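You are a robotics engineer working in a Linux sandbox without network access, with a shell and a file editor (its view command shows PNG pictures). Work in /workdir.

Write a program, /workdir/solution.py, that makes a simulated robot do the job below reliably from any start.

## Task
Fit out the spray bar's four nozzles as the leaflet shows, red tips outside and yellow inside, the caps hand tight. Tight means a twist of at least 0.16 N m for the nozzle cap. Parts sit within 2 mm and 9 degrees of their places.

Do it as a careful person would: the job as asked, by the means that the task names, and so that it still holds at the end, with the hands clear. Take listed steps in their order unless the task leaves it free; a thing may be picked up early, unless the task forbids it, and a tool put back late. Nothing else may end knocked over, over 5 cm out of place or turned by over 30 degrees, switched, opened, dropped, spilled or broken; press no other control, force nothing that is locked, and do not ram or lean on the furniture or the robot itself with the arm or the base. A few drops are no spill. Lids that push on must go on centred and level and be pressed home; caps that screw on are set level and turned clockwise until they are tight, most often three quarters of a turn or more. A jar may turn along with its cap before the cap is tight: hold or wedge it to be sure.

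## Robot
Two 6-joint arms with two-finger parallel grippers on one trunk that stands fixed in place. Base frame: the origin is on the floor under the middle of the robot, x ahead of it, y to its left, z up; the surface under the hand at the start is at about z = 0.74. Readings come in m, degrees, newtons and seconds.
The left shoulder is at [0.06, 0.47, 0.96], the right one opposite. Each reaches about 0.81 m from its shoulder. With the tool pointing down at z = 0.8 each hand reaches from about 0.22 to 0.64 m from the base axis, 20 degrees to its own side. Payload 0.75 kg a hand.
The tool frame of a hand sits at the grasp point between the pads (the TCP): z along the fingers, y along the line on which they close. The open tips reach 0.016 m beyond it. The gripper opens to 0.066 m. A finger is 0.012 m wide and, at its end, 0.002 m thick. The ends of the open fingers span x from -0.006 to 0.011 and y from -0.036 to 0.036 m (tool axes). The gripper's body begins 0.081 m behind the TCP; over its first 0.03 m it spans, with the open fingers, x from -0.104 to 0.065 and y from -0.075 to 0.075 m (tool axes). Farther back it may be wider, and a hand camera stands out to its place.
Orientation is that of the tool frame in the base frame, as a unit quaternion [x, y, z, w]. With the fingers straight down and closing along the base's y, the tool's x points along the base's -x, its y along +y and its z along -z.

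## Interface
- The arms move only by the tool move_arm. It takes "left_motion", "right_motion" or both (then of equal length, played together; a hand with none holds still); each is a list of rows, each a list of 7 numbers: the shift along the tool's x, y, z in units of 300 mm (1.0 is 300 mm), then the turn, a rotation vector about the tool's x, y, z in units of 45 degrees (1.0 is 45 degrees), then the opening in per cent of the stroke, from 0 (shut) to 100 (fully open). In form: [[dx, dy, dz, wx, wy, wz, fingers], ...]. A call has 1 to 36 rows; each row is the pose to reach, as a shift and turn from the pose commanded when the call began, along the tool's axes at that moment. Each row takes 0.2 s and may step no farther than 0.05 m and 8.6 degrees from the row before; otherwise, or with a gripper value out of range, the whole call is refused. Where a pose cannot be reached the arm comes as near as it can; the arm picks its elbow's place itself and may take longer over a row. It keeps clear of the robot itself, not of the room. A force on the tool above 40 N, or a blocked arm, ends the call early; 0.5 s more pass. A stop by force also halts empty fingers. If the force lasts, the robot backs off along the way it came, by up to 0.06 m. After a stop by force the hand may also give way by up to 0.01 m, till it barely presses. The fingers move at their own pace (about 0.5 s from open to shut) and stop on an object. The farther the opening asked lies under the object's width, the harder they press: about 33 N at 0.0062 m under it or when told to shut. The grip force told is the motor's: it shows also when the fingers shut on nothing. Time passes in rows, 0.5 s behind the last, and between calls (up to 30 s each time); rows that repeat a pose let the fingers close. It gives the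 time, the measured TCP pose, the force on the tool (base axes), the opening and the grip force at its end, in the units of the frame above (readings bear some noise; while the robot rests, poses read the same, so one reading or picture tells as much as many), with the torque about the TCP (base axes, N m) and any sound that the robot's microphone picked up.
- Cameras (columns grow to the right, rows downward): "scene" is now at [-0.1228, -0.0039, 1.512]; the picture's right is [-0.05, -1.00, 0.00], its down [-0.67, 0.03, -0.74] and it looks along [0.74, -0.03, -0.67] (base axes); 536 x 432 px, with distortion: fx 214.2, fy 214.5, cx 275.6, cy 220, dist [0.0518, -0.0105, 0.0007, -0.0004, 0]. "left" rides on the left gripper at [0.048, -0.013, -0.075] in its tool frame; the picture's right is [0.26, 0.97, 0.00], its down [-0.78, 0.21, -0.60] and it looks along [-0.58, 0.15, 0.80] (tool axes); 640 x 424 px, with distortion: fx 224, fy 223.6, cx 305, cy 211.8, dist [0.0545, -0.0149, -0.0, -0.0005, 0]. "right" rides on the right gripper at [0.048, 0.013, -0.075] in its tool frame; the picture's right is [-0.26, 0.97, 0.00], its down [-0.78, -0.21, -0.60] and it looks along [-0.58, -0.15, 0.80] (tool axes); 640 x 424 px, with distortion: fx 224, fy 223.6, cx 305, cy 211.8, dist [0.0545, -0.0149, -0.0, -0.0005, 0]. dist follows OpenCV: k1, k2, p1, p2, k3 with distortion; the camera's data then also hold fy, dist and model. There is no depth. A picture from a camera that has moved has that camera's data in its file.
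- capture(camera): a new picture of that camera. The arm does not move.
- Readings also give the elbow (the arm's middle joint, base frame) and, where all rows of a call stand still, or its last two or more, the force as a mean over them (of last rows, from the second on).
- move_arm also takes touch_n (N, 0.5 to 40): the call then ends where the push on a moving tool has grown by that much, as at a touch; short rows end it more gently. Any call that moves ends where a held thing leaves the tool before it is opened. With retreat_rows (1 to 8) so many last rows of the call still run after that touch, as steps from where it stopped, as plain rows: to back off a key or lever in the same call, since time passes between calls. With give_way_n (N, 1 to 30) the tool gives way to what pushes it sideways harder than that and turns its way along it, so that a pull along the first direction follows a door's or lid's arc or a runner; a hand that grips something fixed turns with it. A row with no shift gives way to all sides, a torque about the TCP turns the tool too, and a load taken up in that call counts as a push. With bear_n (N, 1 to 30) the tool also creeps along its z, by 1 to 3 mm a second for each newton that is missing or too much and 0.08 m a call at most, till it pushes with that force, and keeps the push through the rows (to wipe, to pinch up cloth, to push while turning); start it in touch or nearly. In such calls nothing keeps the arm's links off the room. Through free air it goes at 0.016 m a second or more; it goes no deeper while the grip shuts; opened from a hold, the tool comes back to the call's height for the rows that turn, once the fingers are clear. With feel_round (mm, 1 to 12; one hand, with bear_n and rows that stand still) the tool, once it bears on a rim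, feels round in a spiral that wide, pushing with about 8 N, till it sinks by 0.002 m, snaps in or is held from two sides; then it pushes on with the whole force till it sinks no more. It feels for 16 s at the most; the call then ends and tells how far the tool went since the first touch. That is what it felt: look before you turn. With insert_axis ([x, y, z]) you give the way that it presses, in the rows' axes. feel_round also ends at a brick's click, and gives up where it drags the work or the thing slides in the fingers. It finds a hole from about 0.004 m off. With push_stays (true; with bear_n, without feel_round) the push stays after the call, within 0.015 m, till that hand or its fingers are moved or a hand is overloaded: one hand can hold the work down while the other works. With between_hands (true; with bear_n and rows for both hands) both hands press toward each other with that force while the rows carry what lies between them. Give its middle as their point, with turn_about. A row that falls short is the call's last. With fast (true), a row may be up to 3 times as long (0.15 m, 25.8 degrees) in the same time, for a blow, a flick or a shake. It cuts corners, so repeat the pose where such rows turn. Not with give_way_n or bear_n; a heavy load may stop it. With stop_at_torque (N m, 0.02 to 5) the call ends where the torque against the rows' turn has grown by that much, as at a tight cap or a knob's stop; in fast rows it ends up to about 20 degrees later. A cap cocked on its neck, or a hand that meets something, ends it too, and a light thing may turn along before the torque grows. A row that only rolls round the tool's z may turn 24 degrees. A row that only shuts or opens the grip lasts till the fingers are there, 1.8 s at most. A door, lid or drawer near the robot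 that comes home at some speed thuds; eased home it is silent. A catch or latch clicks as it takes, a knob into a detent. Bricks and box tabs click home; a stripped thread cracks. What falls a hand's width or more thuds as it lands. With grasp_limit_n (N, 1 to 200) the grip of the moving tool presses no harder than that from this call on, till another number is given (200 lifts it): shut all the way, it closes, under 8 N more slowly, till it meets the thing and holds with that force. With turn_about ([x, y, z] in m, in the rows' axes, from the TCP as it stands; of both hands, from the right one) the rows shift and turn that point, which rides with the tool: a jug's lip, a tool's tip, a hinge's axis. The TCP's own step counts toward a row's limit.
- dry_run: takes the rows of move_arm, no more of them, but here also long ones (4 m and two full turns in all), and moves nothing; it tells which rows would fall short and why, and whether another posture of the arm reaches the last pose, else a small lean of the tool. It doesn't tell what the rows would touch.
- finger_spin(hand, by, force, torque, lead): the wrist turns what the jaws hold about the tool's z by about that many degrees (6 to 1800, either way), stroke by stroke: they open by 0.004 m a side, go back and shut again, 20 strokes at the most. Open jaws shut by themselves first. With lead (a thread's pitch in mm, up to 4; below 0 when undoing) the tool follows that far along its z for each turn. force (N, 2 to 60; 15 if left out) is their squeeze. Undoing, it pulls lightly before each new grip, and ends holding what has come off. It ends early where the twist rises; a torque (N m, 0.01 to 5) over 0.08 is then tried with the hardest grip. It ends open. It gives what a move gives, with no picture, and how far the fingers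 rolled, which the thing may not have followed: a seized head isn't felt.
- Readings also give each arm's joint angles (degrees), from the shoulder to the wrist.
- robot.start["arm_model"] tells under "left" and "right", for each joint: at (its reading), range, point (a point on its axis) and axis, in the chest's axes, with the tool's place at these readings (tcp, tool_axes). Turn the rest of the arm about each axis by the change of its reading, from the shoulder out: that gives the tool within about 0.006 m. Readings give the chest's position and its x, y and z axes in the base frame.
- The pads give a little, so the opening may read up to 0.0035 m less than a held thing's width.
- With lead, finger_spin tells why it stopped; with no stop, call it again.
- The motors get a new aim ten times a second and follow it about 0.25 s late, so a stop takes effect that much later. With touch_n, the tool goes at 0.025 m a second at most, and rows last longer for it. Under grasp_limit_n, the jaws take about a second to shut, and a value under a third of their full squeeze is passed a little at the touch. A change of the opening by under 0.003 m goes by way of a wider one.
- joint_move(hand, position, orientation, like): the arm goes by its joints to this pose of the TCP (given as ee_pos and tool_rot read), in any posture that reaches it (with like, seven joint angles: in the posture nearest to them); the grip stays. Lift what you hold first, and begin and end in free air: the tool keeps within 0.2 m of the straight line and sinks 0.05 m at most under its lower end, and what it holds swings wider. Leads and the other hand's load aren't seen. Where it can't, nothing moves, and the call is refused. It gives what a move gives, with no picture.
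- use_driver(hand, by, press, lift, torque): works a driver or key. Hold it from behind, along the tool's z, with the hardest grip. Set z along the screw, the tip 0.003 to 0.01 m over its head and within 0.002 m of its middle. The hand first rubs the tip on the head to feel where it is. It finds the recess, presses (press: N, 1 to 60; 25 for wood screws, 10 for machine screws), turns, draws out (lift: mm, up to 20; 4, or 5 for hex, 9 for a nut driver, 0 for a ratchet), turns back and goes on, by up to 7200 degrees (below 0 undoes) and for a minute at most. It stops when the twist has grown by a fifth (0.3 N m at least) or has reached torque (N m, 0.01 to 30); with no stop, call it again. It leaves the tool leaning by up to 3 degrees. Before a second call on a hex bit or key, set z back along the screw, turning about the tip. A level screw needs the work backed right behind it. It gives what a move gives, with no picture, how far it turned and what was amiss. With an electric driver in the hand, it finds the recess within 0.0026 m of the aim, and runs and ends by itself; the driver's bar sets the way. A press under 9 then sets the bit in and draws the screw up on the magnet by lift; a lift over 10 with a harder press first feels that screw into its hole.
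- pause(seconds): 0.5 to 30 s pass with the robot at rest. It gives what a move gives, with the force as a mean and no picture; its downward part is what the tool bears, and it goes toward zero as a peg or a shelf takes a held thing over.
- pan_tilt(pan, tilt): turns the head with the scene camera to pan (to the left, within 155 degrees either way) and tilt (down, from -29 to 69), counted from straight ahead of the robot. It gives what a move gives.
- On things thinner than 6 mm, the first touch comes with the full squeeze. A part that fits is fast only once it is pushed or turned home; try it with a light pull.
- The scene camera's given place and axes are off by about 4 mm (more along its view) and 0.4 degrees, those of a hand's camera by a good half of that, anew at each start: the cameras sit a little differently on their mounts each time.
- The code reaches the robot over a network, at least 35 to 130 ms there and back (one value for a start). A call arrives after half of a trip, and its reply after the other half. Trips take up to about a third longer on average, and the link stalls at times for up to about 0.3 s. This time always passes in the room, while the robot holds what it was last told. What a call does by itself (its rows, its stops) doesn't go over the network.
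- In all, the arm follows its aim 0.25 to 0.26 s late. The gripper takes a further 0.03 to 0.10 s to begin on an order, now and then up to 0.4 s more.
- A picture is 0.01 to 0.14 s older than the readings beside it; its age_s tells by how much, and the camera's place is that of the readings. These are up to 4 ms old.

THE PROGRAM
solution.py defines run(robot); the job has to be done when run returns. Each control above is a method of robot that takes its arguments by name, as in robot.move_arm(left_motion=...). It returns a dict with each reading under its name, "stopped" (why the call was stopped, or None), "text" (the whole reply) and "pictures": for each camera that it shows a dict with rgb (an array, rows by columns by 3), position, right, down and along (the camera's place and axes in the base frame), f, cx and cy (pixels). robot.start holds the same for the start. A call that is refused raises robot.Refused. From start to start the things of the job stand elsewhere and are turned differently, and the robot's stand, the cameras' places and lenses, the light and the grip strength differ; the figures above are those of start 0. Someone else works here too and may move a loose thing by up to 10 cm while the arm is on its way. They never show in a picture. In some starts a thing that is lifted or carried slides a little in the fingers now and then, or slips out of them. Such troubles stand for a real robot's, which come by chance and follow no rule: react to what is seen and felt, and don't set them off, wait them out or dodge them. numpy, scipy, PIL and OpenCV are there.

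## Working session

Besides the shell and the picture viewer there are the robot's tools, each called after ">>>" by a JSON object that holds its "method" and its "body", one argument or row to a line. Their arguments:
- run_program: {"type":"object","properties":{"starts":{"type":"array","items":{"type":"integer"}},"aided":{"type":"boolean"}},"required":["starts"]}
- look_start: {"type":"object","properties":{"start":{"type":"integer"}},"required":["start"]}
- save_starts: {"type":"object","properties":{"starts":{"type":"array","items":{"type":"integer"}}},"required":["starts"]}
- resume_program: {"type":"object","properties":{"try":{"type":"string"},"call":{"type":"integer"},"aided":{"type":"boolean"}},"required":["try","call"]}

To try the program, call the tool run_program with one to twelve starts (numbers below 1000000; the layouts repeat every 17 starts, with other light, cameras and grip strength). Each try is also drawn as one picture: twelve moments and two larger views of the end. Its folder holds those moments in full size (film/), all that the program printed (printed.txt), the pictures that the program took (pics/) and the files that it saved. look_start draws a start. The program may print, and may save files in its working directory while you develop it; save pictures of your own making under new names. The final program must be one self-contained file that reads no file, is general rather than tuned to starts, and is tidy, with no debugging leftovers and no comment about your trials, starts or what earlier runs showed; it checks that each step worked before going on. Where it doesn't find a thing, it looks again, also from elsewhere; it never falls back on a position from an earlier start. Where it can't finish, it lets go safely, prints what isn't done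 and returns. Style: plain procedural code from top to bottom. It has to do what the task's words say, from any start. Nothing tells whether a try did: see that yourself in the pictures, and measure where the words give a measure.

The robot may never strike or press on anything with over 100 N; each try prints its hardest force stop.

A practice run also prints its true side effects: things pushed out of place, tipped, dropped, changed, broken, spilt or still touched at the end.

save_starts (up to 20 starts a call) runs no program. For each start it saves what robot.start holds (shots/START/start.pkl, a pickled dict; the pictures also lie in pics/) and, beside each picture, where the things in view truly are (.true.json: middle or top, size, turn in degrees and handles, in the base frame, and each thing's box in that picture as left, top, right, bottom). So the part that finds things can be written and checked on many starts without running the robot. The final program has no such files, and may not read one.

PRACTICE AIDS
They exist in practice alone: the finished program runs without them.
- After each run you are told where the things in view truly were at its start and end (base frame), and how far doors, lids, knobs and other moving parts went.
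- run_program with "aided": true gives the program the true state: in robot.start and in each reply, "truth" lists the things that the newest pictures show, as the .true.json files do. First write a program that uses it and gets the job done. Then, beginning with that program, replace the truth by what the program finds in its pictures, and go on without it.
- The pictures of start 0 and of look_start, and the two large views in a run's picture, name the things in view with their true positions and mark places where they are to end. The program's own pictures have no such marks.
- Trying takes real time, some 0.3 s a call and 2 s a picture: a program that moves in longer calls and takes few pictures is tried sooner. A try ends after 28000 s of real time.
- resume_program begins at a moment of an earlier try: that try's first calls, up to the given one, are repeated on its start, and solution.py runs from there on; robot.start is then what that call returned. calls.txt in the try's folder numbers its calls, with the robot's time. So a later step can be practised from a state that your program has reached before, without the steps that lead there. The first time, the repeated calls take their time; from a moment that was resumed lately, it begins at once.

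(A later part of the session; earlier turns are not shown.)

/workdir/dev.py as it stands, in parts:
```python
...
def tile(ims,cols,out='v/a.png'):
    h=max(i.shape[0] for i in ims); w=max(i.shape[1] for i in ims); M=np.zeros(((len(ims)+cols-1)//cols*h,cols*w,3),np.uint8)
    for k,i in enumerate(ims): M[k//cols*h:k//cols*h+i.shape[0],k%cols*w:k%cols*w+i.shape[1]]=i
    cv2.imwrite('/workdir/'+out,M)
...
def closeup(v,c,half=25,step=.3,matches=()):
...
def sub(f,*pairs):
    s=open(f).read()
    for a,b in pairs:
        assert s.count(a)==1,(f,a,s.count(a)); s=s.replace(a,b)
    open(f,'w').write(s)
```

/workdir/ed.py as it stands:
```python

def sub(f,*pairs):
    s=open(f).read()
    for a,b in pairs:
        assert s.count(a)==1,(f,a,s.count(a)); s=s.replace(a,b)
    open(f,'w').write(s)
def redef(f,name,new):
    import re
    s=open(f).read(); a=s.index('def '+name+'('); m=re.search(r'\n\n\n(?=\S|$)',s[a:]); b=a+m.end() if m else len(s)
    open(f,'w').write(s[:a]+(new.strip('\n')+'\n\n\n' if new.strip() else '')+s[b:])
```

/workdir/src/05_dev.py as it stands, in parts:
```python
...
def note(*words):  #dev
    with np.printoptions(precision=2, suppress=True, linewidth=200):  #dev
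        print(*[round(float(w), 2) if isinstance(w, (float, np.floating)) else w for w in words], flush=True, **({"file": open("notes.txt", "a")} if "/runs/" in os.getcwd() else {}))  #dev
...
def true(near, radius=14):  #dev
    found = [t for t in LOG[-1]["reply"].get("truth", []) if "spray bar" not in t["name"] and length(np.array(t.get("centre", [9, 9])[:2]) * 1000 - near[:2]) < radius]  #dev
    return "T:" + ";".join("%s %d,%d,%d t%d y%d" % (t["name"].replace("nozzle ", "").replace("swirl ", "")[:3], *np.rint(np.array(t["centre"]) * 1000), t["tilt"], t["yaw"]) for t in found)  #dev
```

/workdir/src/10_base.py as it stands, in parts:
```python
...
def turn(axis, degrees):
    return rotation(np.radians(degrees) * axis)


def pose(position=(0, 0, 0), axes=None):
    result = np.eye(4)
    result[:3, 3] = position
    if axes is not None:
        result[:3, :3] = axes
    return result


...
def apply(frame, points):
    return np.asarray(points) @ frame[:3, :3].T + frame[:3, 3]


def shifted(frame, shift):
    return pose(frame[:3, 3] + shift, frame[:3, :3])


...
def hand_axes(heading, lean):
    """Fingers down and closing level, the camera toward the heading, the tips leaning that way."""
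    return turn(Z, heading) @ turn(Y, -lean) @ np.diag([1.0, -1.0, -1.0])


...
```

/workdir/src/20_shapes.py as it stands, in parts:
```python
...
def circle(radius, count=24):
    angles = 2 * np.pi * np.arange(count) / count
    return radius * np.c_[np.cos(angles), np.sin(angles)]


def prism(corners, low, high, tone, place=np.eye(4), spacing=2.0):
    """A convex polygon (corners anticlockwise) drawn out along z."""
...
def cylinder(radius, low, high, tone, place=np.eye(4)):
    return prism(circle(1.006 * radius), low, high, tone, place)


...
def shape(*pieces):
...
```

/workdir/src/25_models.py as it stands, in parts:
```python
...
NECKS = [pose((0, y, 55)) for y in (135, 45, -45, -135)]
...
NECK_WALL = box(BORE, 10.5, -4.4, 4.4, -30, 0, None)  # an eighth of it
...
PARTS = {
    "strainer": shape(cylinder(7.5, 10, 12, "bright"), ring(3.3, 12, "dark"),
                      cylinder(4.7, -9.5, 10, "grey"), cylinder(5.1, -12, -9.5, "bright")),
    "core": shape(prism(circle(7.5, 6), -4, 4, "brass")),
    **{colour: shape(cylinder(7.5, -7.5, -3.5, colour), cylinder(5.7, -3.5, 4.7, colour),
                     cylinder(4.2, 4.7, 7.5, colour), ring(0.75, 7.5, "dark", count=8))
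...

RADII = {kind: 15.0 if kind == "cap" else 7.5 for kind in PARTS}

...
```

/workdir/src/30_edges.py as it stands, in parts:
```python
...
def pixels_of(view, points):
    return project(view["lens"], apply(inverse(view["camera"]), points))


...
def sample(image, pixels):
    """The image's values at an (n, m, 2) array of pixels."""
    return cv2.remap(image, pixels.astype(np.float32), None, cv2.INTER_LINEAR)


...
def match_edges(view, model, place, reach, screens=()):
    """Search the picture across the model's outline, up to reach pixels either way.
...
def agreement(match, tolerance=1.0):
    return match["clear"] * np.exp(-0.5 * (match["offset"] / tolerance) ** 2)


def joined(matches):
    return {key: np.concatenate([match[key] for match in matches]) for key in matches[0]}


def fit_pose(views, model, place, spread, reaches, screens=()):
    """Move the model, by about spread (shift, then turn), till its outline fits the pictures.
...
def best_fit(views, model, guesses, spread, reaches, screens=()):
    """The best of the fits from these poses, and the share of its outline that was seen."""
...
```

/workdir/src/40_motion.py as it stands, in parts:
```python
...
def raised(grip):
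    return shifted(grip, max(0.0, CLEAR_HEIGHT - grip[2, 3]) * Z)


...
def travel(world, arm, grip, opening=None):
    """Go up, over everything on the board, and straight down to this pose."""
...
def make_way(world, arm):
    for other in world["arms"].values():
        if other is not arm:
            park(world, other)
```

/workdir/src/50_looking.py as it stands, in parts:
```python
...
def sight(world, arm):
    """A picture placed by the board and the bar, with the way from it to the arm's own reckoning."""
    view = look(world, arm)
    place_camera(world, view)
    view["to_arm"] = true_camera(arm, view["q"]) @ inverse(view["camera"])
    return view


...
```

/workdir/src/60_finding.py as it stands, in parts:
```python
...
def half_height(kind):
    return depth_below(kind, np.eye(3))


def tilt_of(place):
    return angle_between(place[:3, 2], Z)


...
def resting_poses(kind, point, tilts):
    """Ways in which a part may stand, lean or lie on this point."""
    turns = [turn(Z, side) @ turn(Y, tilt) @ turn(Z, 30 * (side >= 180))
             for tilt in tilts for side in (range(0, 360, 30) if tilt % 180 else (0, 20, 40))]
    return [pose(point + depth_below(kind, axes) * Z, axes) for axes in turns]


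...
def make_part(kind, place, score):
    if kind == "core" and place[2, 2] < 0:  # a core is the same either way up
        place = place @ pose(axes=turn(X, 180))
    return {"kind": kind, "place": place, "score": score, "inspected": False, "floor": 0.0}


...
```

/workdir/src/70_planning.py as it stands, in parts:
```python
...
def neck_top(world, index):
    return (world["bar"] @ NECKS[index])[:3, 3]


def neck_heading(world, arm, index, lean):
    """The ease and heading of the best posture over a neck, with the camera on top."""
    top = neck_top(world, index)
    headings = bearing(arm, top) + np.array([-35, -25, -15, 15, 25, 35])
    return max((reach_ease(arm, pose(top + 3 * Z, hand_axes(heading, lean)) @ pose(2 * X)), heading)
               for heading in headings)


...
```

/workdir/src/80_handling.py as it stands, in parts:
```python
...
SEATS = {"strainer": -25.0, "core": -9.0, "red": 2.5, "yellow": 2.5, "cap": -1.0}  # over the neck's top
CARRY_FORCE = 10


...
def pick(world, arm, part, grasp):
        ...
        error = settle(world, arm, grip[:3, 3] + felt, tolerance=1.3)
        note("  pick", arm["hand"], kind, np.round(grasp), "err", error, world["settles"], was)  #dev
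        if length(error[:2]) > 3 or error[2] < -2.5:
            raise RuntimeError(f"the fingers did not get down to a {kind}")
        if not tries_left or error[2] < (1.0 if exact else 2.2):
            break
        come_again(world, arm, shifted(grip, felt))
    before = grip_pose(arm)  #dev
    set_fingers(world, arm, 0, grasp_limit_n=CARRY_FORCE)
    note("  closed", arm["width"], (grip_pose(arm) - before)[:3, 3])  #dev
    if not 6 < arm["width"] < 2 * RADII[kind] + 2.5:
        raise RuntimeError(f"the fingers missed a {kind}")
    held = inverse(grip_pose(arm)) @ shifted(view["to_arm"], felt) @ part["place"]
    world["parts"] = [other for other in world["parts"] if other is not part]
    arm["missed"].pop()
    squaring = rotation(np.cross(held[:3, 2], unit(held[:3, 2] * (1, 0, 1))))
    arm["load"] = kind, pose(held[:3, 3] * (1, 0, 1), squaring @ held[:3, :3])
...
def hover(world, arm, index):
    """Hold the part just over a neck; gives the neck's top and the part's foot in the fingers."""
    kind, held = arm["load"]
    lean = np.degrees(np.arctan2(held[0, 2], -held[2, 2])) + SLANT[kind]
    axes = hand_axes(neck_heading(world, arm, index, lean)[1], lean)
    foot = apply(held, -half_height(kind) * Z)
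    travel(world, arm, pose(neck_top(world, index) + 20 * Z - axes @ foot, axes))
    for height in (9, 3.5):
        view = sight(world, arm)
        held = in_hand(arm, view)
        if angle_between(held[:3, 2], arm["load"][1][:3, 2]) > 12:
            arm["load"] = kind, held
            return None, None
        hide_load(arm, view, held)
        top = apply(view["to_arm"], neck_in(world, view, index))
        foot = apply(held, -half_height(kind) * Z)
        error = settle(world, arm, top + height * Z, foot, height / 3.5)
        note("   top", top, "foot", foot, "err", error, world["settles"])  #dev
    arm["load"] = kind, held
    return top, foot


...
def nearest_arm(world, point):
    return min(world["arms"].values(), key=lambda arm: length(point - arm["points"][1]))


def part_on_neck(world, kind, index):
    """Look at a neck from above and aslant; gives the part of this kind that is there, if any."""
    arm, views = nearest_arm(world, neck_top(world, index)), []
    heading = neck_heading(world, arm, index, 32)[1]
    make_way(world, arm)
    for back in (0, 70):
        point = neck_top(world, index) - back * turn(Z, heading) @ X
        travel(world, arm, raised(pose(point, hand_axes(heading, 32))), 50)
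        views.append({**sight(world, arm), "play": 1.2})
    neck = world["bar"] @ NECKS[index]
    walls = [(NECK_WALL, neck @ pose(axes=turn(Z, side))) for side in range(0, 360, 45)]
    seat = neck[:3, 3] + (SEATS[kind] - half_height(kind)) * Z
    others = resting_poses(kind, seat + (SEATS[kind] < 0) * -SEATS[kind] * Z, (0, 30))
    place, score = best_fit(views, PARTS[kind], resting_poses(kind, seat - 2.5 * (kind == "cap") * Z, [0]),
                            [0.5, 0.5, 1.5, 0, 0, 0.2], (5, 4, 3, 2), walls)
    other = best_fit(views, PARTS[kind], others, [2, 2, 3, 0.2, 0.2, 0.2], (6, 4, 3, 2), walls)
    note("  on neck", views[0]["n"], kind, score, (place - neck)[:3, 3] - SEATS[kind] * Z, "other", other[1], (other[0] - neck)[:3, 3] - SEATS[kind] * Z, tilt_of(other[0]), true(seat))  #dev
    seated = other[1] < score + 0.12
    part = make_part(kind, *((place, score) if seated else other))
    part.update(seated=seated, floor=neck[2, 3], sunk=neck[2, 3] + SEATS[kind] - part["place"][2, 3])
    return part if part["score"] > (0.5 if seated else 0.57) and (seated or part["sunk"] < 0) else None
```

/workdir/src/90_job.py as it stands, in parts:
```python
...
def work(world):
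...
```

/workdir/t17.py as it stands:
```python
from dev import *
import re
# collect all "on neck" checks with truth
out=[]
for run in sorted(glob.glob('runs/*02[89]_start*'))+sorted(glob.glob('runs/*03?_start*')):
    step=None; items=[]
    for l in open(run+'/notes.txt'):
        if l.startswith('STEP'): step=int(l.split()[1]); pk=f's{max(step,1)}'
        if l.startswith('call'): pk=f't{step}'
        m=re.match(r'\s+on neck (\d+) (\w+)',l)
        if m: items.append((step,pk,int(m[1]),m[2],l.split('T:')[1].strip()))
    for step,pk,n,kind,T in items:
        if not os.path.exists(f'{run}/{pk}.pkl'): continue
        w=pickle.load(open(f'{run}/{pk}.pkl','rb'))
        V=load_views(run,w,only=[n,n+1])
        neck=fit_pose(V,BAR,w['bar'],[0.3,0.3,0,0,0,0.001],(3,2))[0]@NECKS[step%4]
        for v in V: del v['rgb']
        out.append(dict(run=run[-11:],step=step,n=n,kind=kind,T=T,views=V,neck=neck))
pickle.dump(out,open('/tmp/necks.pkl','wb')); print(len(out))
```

```bash
cd /workdir
cat > p1.py <<'E'
from ed import *
f='src/80_handling.py'
sub(f,('CARRY_FORCE = 10\n','SQUEEZE = {"strainer": 10, "core": 30, "red": 15, "yellow": 15, "cap": 20}\n'),
('grasp_limit_n=CARRY_FORCE','grasp_limit_n=SQUEEZE[kind]'),
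('''    axes = hand_axes(neck_heading(world, arm, index, lean)[1], lean)
    foot = apply(held, -half_height(kind) * Z)
''','''    room, heading = neck_heading(world, arm, index, lean)
    if room < 1:
        return None, None
    axes, foot = hand_axes(heading, lean), apply(held, -half_height(kind) * Z)
'''))
redef(f,'part_on_neck','''
def judge_seat(views, neck, kind):
    """The part of this kind that the pictures show on a neck, seated or not, if there is one."""
    walls = [(NECK_WALL, neck @ pose(axes=turn(Z, side))) for side in range(0, 360, 45)]
    seat = neck[:3, 3] + (SEATS[kind] - half_height(kind)) * Z
    right = best_fit(views, PARTS[kind], resting_poses(kind, seat - 2.5 * (kind == "cap") * Z, [0]),
                     [0.5, 0.5, 1.5, 0, 0, 0.2], (5, 4, 3, 2), walls)
    guesses = [guess for point in np.linspace(seat, neck[:3, 3], 3)
               for guess in resting_poses(kind, point, (0, 30, 60, 90, 180))]
    wrong = best_fit(views, PARTS[kind], guesses, [2, 2, 3, 0.2, 0.2, 0.2], (7, 4, 3, 2), walls)
    note("  on neck", views[0]["n"], kind, right[1], (right[0] - neck)[:3, 3] - SEATS[kind] * Z, "other", wrong[1], (wrong[0] - neck)[:3, 3] - SEATS[kind] * Z, tilt_of(wrong[0]), true(seat))  #dev
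    seated = wrong[1] < right[1] + 0.12
    part = make_part(kind, *(right if seated else wrong))
    part.update(seated=seated, floor=neck[2, 3], sunk=neck[2, 3] + SEATS[kind] - part["place"][2, 3])
    is_there = part["score"] > 0.5 if seated else part["score"] > 0.57 and part["sunk"] < 0
    return part if is_there else None


def part_on_neck(world, kind, index):
    """Look at a neck from above and aslant, and judge what is on it."""
    arm, views = nearest_arm(world, neck_top(world, index)), []
    heading = neck_heading(world, arm, index, 32)[1]
    make_way(world, arm)
    for back in (0, 70):
        point = neck_top(world, index) - back * turn(Z, heading) @ X
        travel(world, arm, raised(pose(point, hand_axes(heading, 32))), 50)
        views.append({**sight(world, arm), "play": 1.2})
    return judge_seat(views, world["bar"] @ NECKS[index], kind)
''')
E
python3 p1.py; sed -i "s/neck=fit_pose(V,BAR,w\['bar'\],.*/neck=w['bar']@NECKS[step%4]/" t17.py; python3 t17.py; cat > t22.py <<'E'
from dev import *
import dev
from multiprocessing import Pool
import re,collections
D=pickle.load(open('/tmp/necks.pkl','rb')); dev.true=lambda *a:''; W=[]; dev.note=lambda *w:W.append(w)
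def ev(d):
    kind=d['kind']; p=judge_seat([{**v,'play':1.2} for v in d['views']],d['neck'],kind); w=W[-1]
    m=re.search(kind[:3]+r' [-\d]+,[-\d]+,(\d+) t(\d+)',d['T'])
    return (kind,m and (int(m[1])//2*2,round(min(int(m[2]),180-int(m[2]))/30)*30),p and p['seated']),[w[3],w[4][2],w[6]-w[3],w[7][2],w[8]]
G=collections.defaultdict(list)
for k,r in Pool(2).map(ev,D): G[str(k).replace('np.','')].append(r)
for k in sorted(G): print(k,len(G[k]),np.min(G[k],0),np.max(G[k],0) if len(G[k])>1 else '')
E
time python3 t22.py | sed 's/  */ /g'
```

```text
223
('cap', (802, 0), True_) 15 [ 0.61 -4.82 -0.04 -5.11 0.7 ] [ 0.84 -3.16 0.04 -2.91 4.99]
('cap', (808, 0), True_) 13 [ 0.65 -0.53 -0.02 -0.53 0.67] [0.86 1.36 0.04 1.41 4.12]
('cap', (810, 0), False_) 1 [ 0.36 -3.56 0.44 4.74 13.45] 
('cap', (810, 30), False_) 1 [ 0.39 0.64 0.33 4.32 20.05] 
('cap', (812, 30), False_) 8 [ 0.29 -5. 0.36 4.44 21.45] [ 0.38 -1.41 0.46 5.68 28.6 ]
('cap', None, None) 11 [ 0.29 -4.61 0.04 -1.3 70.37] [ 0.38 -0.91 0.16 23.19 99. ]
('core', (800, 0), False_) 5 [ 0.65 0.42 0.12 0.15 21.04] [ 0.68 1.32 0.19 1.17 42.86]
('core', (800, 0), True_) 28 [ 0.63 -0.52 -0.01 -0.78 14.01] [ 0.78 1.74 0.11 2.98 173.21]
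('core', (802, 60), False_) 3 [ 0.58 1.16 0.17 2.6 39.36] [ 0.62 2.24 0.22 3.13 48.14]
('core', (804, 60), False_) 2 [ 0.54 0.41 0.2 1.14 38.07] [ 0.55 1.02 0.24 6.08 43.41]
('core', (804, 90), True_) 1 [ 0.63 1.15 0.12 3.04 95.47] 
('core', (806, 30), False_) 1 [ 0.61 4.18 0.2 6.75 40.27] 
('core', (808, 30), False_) 5 [ 0.43 1.65 0.17 6.84 29.49] [ 0.61 4.86 0.28 8.49 46.98]
('core', (808, 60), False_) 1 [ 0.53 3.16 0.23 6.86 51.66] 
('core', (810, 0), None) 3 [ 0.12 -0.88 0.14 11.34 43.38] [ 0.41 1.33 0.39 14.59 94.67]
('core', None, False_) 1 [ 0.4 1.27 0.2 4.96 37.34] 
('core', None, None) 12 [ 0.32 -3.35 0.01 -4.98 3.37] [ 0.47 1.01 0.16 3.92 175.39]
('red', (802, 0), True_) 1 [ 0.61 -2.16 0.07 -1.74 17.89] 
('red', (810, 0), None) 2 [ 0.71 2. 0.12 -4.73 167.23] [ 0.73 2.71 0.16 -4.41 167.67]
('red', (810, 0), True_) 16 [ 0.73 0.27 -0.03 -5.67 1.55] [ 0.82 2.39 0.11 3.07 176.65]
('red', (812, 60), True_) 1 [ 0.51 -0.32 0.04 0.15 2.8 ] 
('red', None, None) 6 [ 0.19 -0.73 0.03 -5.07 5.7 ] [ 0.23 1.2 0.06 2.42 172.6 ]
('strainer', (784, 0), True_) 59 [ 0.68 -1.53 -0.07 -3.23 1.17] [ 0.77 0.42 0.07 2.04 175.1 ]
('strainer', (814, 90), False_) 1 [ 0.26 -0.22 0.45 28.66 93.6 ] 
('strainer', None, None) 1 [ 0.29 0.38 0.14 0.29 176.05] 
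('yellow', (810, 0), True_) 14 [ 0.71 0.66 -0.07 -4.65 0.61] [ 0.87 1.83 0.05 3.12 175.15]
('yellow', (812, 60), False_) 1 [ 0.48 1.04 0.18 0.66 68.07] 
('yellow', (818, 30), False_) 1 [ 0.36 2.44 0.23 3.22 38.6 ] 
('yellow', None, None) 9 [ 0.13 -3.02 0.08 -7.1 11.72] [ 0.48 0.33 0.29 8.84 170.67]
real	2m9.746s
user	4m7.434s
sys	0m1.993s
```

```bash
cd /workdir && cat > t29.py <<'E'
from dev import *
import re
D=pickle.load(open('/tmp/necks.pkl','rb')); A=[];B=[];C=[]
for d in D:
    m=re.search(d['kind'][:3]+r' [-\d]+,[-\d]+,(\d+) t(\d+)',d['T'])
    im=lambda:np.vstack([np.clip(closeup(v,d['neck'][:3,3],13,13/55)*1.3,0,255).astype(np.uint8) for v in d['views']])
    if d['kind']=='core' and m: (A if m[1]=='800' else B).append(im())
    elif m and 10<int(m[2])<170 and d['kind']!='cap' or d['kind']=='core': C.append(im())
tile(A[::2][:12]+[b for b in B][-12:]+C[-12:],12)
E
python3 t29.py
```

```text
(no output)
```

View /workdir/v/a.png

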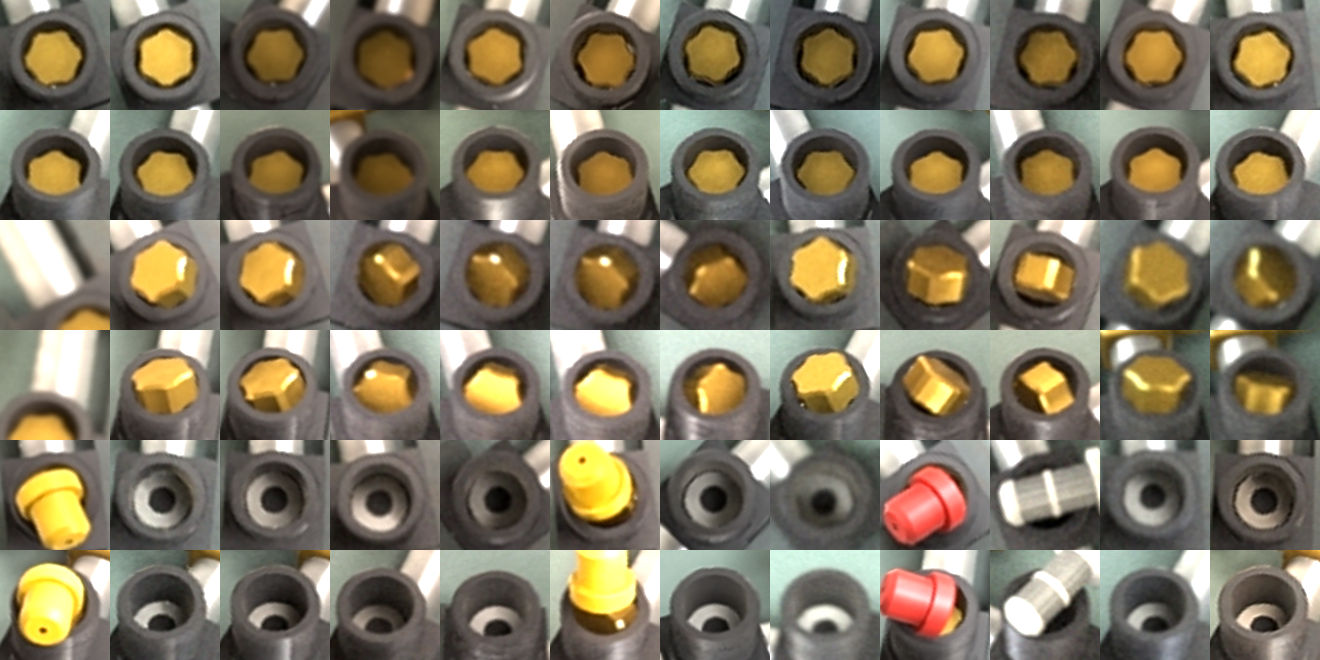

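```bash
cd /workdir && cat > p1.py <<'E'
from ed import *
f='src/80_handling.py'
sub('src/25_models.py',('cylinder(7.5, -7.5, -3.5, colour), cylinder(5.7, -3.5, 4.7, colour)','cylinder(7.5, -7.5, -2.5, colour), cylinder(5.7, -2.5, 4.7, colour)'))
redef(f,'judge_seat','''
def shows_top(views, kind, place, walls):
    """Whether a part's top faces up: a core's is evenly lit, and the others' have a hole."""
    if kind == "core":
        face = np.c_[np.vstack([circle(radius, 12) for radius in (1, 2.5, 4)]), np.full(36, 4.0)]
        shades = np.log(10.0 + sample(views[0]["smooth"], pixels_of(views[0], apply(place, [face]))))
        note("  shades", shades[..., 0].std())  #dev
        return shades[..., 0].std() < 0.05
    match = joined([match_edges(view, PARTS[kind], fit_pose([view], PARTS[kind], place, [3, 3, 0, 0, 0, 0],
                                                            (4, 2), walls)[0], 2) for view in views[:1]])
    note("  hole", agreement(match, 1.5)[PARTS[kind]["painted"][match["chosen"]]].mean())  #dev
    return agreement(match, 1.5)[PARTS[kind]["painted"][match["chosen"]]].mean() > 0.4


def judge_seat(views, neck, kind):
    """The part of this kind that the pictures show on a neck, seated or not, if there is one."""
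    walls = [(NECK_WALL, neck @ pose(axes=turn(Z, side))) for side in range(0, 360, 45)]
    seat = neck[:3, 3] + (SEATS[kind] - half_height(kind)) * Z
    guesses = resting_poses(kind, seat - 2.5 * (kind == "cap") * Z, [0])
    place, score = best_fit(views, PARTS[kind], guesses, [0.5, 0.5, 1.5, 0, 0, 0.2], (5, 4, 3, 2), walls)
    seated = shows_top(views, kind, place, walls) and score > 0.5
    note("  on neck", views[0]["n"], kind, score, (place - neck)[:3, 3] - SEATS[kind] * Z, seated, true(seat))  #dev
    if not seated:
        guesses = [guess for point in np.linspace(seat, neck[:3, 3], 3)
                   for guess in resting_poses(kind, point, (0, 30, 60, 90))]
        place, score = best_fit(views, PARTS[kind], guesses, [2, 2, 1.5, 0.2, 0.2, 0.2], (8, 4, 3, 2), walls)
        note("  other", score, (place - neck)[:3, 3] - SEATS[kind] * Z, tilt_of(place))  #dev
    part = make_part(kind, place, score)
    part.update(seated=seated, floor=neck[2, 3], sunk=neck[2, 3] + SEATS[kind] - place[2, 3])
    return part if seated or score > 0.57 and part["sunk"] < 0 else None
''')
sub('t22.py',('''    kind=d['kind']; p=judge''','''    W.clear(); kind=d['kind']; p=judge'''),('''p and p['seated']),[w[3],w[4][2],w[6]-w[3],w[7][2],w[8]]''','''p and bool(p['seated'])),[W[0][1],W[1][3],W[1][4][2]]+([w[1],w[2][2],w[3]] if len(W)>2 else [])'''))
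E
python3 p1.py; time python3 t22.py | sed 's/  */ /g'
```

```text
('cap', (802, 0), None) 6 [ 0.22 0.61 -4.48 0.63 -4.14 0.65] [ 0.39 0.69 -3.16 0.7 -2.18 4.91]
('cap', (802, 0), True) 9 [ 0.5 0.61 -4.82] [ 1. 0.84 -3.43]
('cap', (808, 0), True) 13 [ 0.52 0.65 -0.53] [0.99 0.86 1.36]
('cap', (810, 0), False) 1 [ 0.11 0.36 -3.56 0.8 4.82 13.49] 
('cap', (810, 30), False) 1 [ 0.14 0.39 0.64 0.71 4.6 20.08] 
('cap', (812, 30), False) 8 [ 0. 0.29 -5. 0.73 4.51 21.91] [ 0.2 0.38 -1.41 0.77 5.91 28.74]
('cap', None, None) 11 [ 0.08 0.29 -4.61 0.4 2.77 72.49] [ 0.36 0.38 -0.91 0.49 18.66 97.8 ]
('core', (800, 0), False) 23 [ 0.05 0.63 -0.36 0.69 0.2 7.24] [ 0.08 0.78 1.74 0.81 2.99 110.34]
('core', (800, 0), True) 10 [ 0.02 0.65 -0.52] [0.05 0.75 1.32]
('core', (802, 60), False) 3 [ 0.13 0.58 1.16 0.76 2.67 36.77] [ 0.15 0.62 2.24 0.84 3.62 52.58]
('core', (804, 60), False) 2 [ 0.24 0.54 0.41 0.72 3.61 52.14] [ 0.26 0.55 1.02 0.74 4.65 59.33]
('core', (804, 90), False) 1 [ 0.23 0.63 1.15 0.8 2.77 95.55] 
('core', (806, 30), False) 1 [ 0.07 0.61 4.18 0.81 4.98 34.08] 
('core', (808, 30), False) 2 [ 0.08 0.43 1.65 0.73 5.45 29.61] [ 0.11 0.57 3.81 0.84 5.78 44. ]
('core', (808, 30), True) 3 [0.03 0.58 4.69] [0.05 0.61 4.86]
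('core', (808, 60), False) 1 [ 0.15 0.53 3.16 0.74 5.23 47.45] 
('core', (810, 0), None) 3 [ 0.1 0.12 -0.88 0.32 1.6 41.86] [ 0.36 0.41 1.33 0.55 15.43 85.15]
('core', None, False) 1 [ 0.09 0.4 1.27 0.62 3.65 40.99] 
('core', None, None) 12 [ 0.1 0.32 -3.35 0.29 -2. 3.93] [ 0.55 0.47 1.01 0.55 9.66 80. ]
('red', (802, 0), True) 1 [ 0.69 0.62 -2.37] 
('red', (810, 0), True) 18 [ 0.52 0.71 -0.05] [1. 0.86 2.33]
('red', (812, 60), True) 1 [ 0.72 0.53 -0.63] 
('red', None, None) 6 [ 0. 0.18 -0.97 0.19 -1.45 6.61] [ 0. 0.22 0.86 0.25 3.71 20.99]
('strainer', (784, 0), True) 59 [ 0.98 0.68 -1.53] [1. 0.77 0.42]
('strainer', (814, 90), False) 1 [ 0.24 0.26 -0.22 0.7 29.19 93.8 ] 
('strainer', None, None) 1 [ 0.35 0.29 0.38 0.37 13.5 84.09] 
('yellow', (810, 0), True) 14 [0.94 0.78 0.28] [0.99 0.9 1.32]
('yellow', (812, 60), False) 1 [ 0.61 0.48 0.7 0.69 0.05 68.51] 
('yellow', (818, 30), False) 1 [ 0.33 0.35 2.31 0.85 6.86 24.86] 
('yellow', None, None) 9 [ 0. 0.13 -2.92 0.26 -2.39 7.99] [ 0.37 0.46 0.51 0.56 8.05 119.89]
real	0m56.426s
user	1m44.454s
sys	0m2.195s
```

```bash
cd /workdir && cat > p1.py <<'E'
from ed import *
f='src/80_handling.py'
redef(f,'shows_top','')
sub('src/25_models.py',('''RADII = {''','''CORE_TOP = shape(prism(circle(7.3, 6), 3.9, 4, "brass"))  # all that shows of a core in the bore
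RADII = {'''))
redef(f,'judge_seat','''
def judge_seat(views, neck, kind):
    """The part of this kind that the pictures show on a neck, seated or not, if there is one."""
    walls = [(NECK_WALL, neck @ pose(axes=turn(Z, side))) for side in range(0, 360, 45)]
    seat = neck[:3, 3] + (SEATS[kind] - half_height(kind)) * Z
    guesses = resting_poses(kind, seat - 2.5 * (kind == "cap") * Z, [0])
    right = best_fit(views, CORE_TOP if kind == "core" else PARTS[kind], guesses,
                     [0.5, 0.5, 1.5, 0, 0, 0.2], (5, 4, 3, 2), walls)
    guesses = [shifted(guess, slip * guess[:3, 2] * (1, 1, 0)) for slip in (0, 4)
               for point in np.linspace(neck[:3, 3], seat, 3)[:2]
               for guess in resting_poses(kind, point, (0, 30, 70))]
    wrong = best_fit(views, PARTS[kind], guesses, [2, 2, 2, 0.2, 0.2, 0.2], (7, 4, 3, 2), walls)
    note("  on neck", views[0]["n"], kind, right[1], (right[0] - neck)[:3, 3] - SEATS[kind] * Z, "other", wrong[1], (wrong[0] - neck)[:3, 3] - SEATS[kind] * Z, tilt_of(wrong[0]), true(seat))  #dev
    seated = wrong[1] < right[1] + 0.12
    part = make_part(kind, *(right if seated else wrong))
    part.update(seated=seated, floor=neck[2, 3], sunk=neck[2, 3] + SEATS[kind] - part["place"][2, 3])
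    is_there = part["score"] > 0.5 if seated else part["score"] > 0.6 and part["sunk"] < 0
    return part if is_there else None
''')
sub('t22.py',('''[W[0][1],W[1][3],W[1][4][2]]+([w[1],w[2][2],w[3]] if len(W)>2 else [])''','''[w[3],w[4][2],w[6]-w[3],w[7][2],w[8]]'''))
E
python3 p1.py; time python3 t22.py | sed 's/  */ /g'
```

```text
('cap', (802, 0), True) 15 [ 0.61 -4.82 -0.17 -4.11 0.6 ] [ 0.84 -3.16 0.03 7.48 23.82]
('cap', (808, 0), True) 13 [ 0.65 -0.53 -0.02 -0.27 0.55] [0.86 1.36 0.03 1.51 4.11]
('cap', (810, 0), False) 1 [ 0.36 -3.56 0.44 4.96 13.5 ] 
('cap', (810, 30), False) 1 [ 0.39 0.64 0.32 4.65 20.08] 
('cap', (812, 30), False) 8 [ 0.29 -5. 0.36 4.67 21.47] [ 0.38 -1.41 0.45 5.85 28.76]
('cap', None, None) 11 [ 0.29 -4.61 0.02 9.83 72.48] [ 0.38 -0.91 0.2 24.04 80.86]
('core', (800, 0), False) 6 [0.54 0.22 0.12 3.6 0.18] [ 0.63 2.02 0.24 4.95 15.64]
('core', (800, 0), True) 27 [ 0.64 -0.2 -0.09 3. 1.98] [ 0.79 1.17 0.11 9.06 32.73]
('core', (802, 60), False) 3 [ 0.55 0.92 0.13 5.5 16.79] [ 0.6 2.14 0.16 6.93 35.31]
('core', (804, 60), False) 2 [ 0.5 0.44 0.12 6.94 17.87] [ 0.53 1.1 0.19 8.7 40.64]
('core', (804, 90), False) 1 [ 0.6 1.87 0.16 7.39 92.37] 
('core', (806, 30), False) 1 [ 0.42 2.36 0.38 8.28 38.66] 
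('core', (808, 30), False) 5 [ 0.37 0.63 0.3 7.1 25.97] [ 0.43 2.08 0.41 9.05 38.22]
('core', (808, 60), False) 1 [ 0.54 2.33 0.2 7.41 50.99] 
('core', (810, 0), False) 1 [ 0.2 -1.27 0.44 11.26 32.47] 
('core', (810, 0), None) 2 [ 0.1 0.19 0.28 12.92 37.33] [ 0.26 0.85 0.39 12.93 44.23]
('core', None, None) 13 [ 0.25 -3.16 -0.19 4.79 7.13] [ 0.5 1.1 0.27 17.11 74.87]
('red', (802, 0), True) 1 [ 0.62 -2.37 -0. 0.51 16.39] 
('red', (810, 0), True) 18 [ 0.71 -0.05 -0.08 1. 0.87] [ 0.86 2.33 0.07 3.62 13.4 ]
('red', (812, 60), True) 1 [ 0.53 -0.63 0.03 1.29 66.28] 
('red', None, None) 6 [ 0.18 -0.97 0.01 1.9 5.87] [ 0.22 0.86 0.03 4.79 22.05]
('strainer', (784, 0), True) 59 [ 0.68 -1.53 -0.4 12.57 10.64] [ 0.77 0.42 -0.24 34.48 94.93]
('strainer', (814, 90), False) 1 [ 0.26 -0.22 0.36 28.76 75.93] 
('strainer', None, None) 1 [ 0.29 0.38 0.12 16. 95.7 ] 
('yellow', (810, 0), True) 14 [ 0.78 0.28 -0.05 1.08 0.05] [0.9 1.32 0.04 2.96 2.48]
('yellow', (812, 60), False) 1 [ 0.48 0.7 0.22 2.68 66.04] 
('yellow', (818, 30), False) 1 [ 0.35 2.31 0.49 6.07 25.37] 
('yellow', None, None) 9 [ 0.13 -2.92 -0.07 3.14 17.4 ] [ 0.46 0.51 0.21 7.52 91.16]
real	1m52.063s
user	3m32.510s
sys	0m2.180s
```

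```bash
cd /workdir && cat > t29.py <<'E'
from dev import *
import re
D=pickle.load(open('/tmp/necks.pkl','rb')); A=[]
for d in D:
    m=re.search(r'cor [-\d]+,[-\d]+,(\d+) t(\d+)',d['T'])
    if d['kind']=='core' and m and m[1]=='800':
        neck=d['neck']; walls=[(NECK_WALL,neck@pose(axes=turn(Z,s))) for s in range(0,360,45)]
        V=[{**v,'play':1.2} for v in d['views']]; M=PARTS['core']
        p,s=best_fit(V,M,resting_poses('core',neck[:3,3]-13*Z,[0]),[.5,.5,1.5,0,0,.2],(5,4,3,2),walls)
        A.append((s,np.vstack([closeup(v,neck[:3,3]-3*Z,11,11/110,[fit_pose([v],M,p,[2,2,0,0,0,0],(3,2,2),walls)[1]]) for v in d['views']])))
A.sort(key=lambda a:a[0]); print([round(a[0],2) for a in A[:6]]); tile([a[1] for a in A[:6]],6)
E
python3 t29.py
```

```text
[np.float64(0.63), np.float64(0.65), np.float64(0.65), np.float64(0.65), np.float64(0.66), np.float64(0.66)]
```

View /workdir/v/a.png

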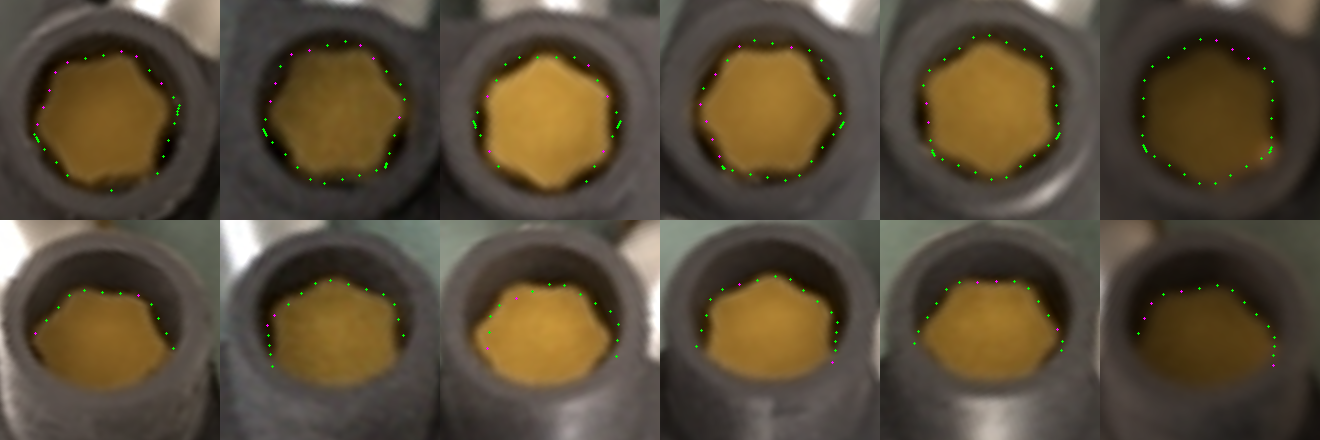

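```bash
cd /workdir && cat > p1.py <<'E'
from ed import *
f='src/80_handling.py'
sub('src/25_models.py',('''prism(circle(7.3, 6), 3.9, 4, "brass"))  # all that shows of a core in the bore''','''prism(circle(7.0, 6), 3.9, 4, "brass", spacing=1))  # what shows of it in a bore'''))
sub(f,('''    guesses = resting_poses(kind, seat - 2.5 * (kind == "cap") * Z, [0])
''','''    guesses = [neck @ pose((SEATS[kind] - 2.5 * (kind == "cap")) * Z, turn(Z, yaw))
               for yaw in range(0, 60, 10)]
'''))
E
python3 p1.py; sed -i "s/^D=pickle.load(open('\/tmp\/necks.pkl','rb'));/D=[d for d in pickle.load(open('\/tmp\/necks.pkl','rb')) if d['kind'] in (sys.argv[1:] or PARTS)];/" t22.py; python3 t22.py core | sed 's/  */ /g'
```

```text
('core', (800, 0), False) 10 [0.5 0.91 0.13 3. 0.18] [ 0.64 2.57 0.26 4.66 15.64]
('core', (800, 0), True) 23 [ 0.59 1.01 -0.09 3. 4.26] [ 0.74 2.29 0.12 9.06 32.73]
('core', (802, 60), False) 3 [ 0.55 1.71 0.12 5.5 16.79] [ 0.6 2.3 0.18 6.93 35.31]
('core', (804, 60), False) 1 [ 0.52 1.8 0.2 6.94 40.64] 
('core', (804, 60), True) 1 [ 0.51 1.03 0.11 8.7 17.87] 
('core', (804, 90), False) 1 [ 0.56 2.27 0.19 7.39 92.37] 
('core', (806, 30), False) 1 [ 0.4 2.24 0.41 8.28 38.66] 
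('core', (808, 30), False) 5 [ 0.34 0.62 0.33 7.1 25.97] [ 0.43 1.97 0.45 9.05 38.22]
('core', (808, 60), False) 1 [ 0.5 1.86 0.25 7.41 50.99] 
('core', (810, 0), False) 1 [ 0.13 -1.13 0.51 11.26 32.47] 
('core', (810, 0), None) 2 [ 0.13 0.01 0.22 12.92 37.33] [ 0.32 2.66 0.36 12.93 44.23]
('core', None, None) 9 [ 0.26 -2.88 -0.22 5.42 7.13] [ 0.47 3.02 0.26 17.11 74.87]
('core', None, True) 4 [ 0.5 -2.62 -0.24 4.79 11.16] [ 0.55 -1.42 -0.18 8.68 30.58]
```

```bash
cd /workdir && wc -l src/*.py && cat build.sh
```

```text
   19 src/05_dev.py
  188 src/10_base.py
  100 src/20_shapes.py
   73 src/25_models.py
  147 src/30_edges.py
  175 src/40_motion.py
  164 src/50_looking.py
  174 src/60_finding.py
  166 src/70_planning.py
  236 src/80_handling.py
   67 src/85_screwing.py
  120 src/90_job.py
 1629 total
#!/bin/bash
# build.sh [experiment.py | final]
cd /workdir
if [ "$1" = final ]; then cat src/*.py | grep -v '#dev$' > solution.py; else cat src/*.py $1 > solution.py; fi
python3 -m py_compile solution.py && rm -rf __pycache__
```

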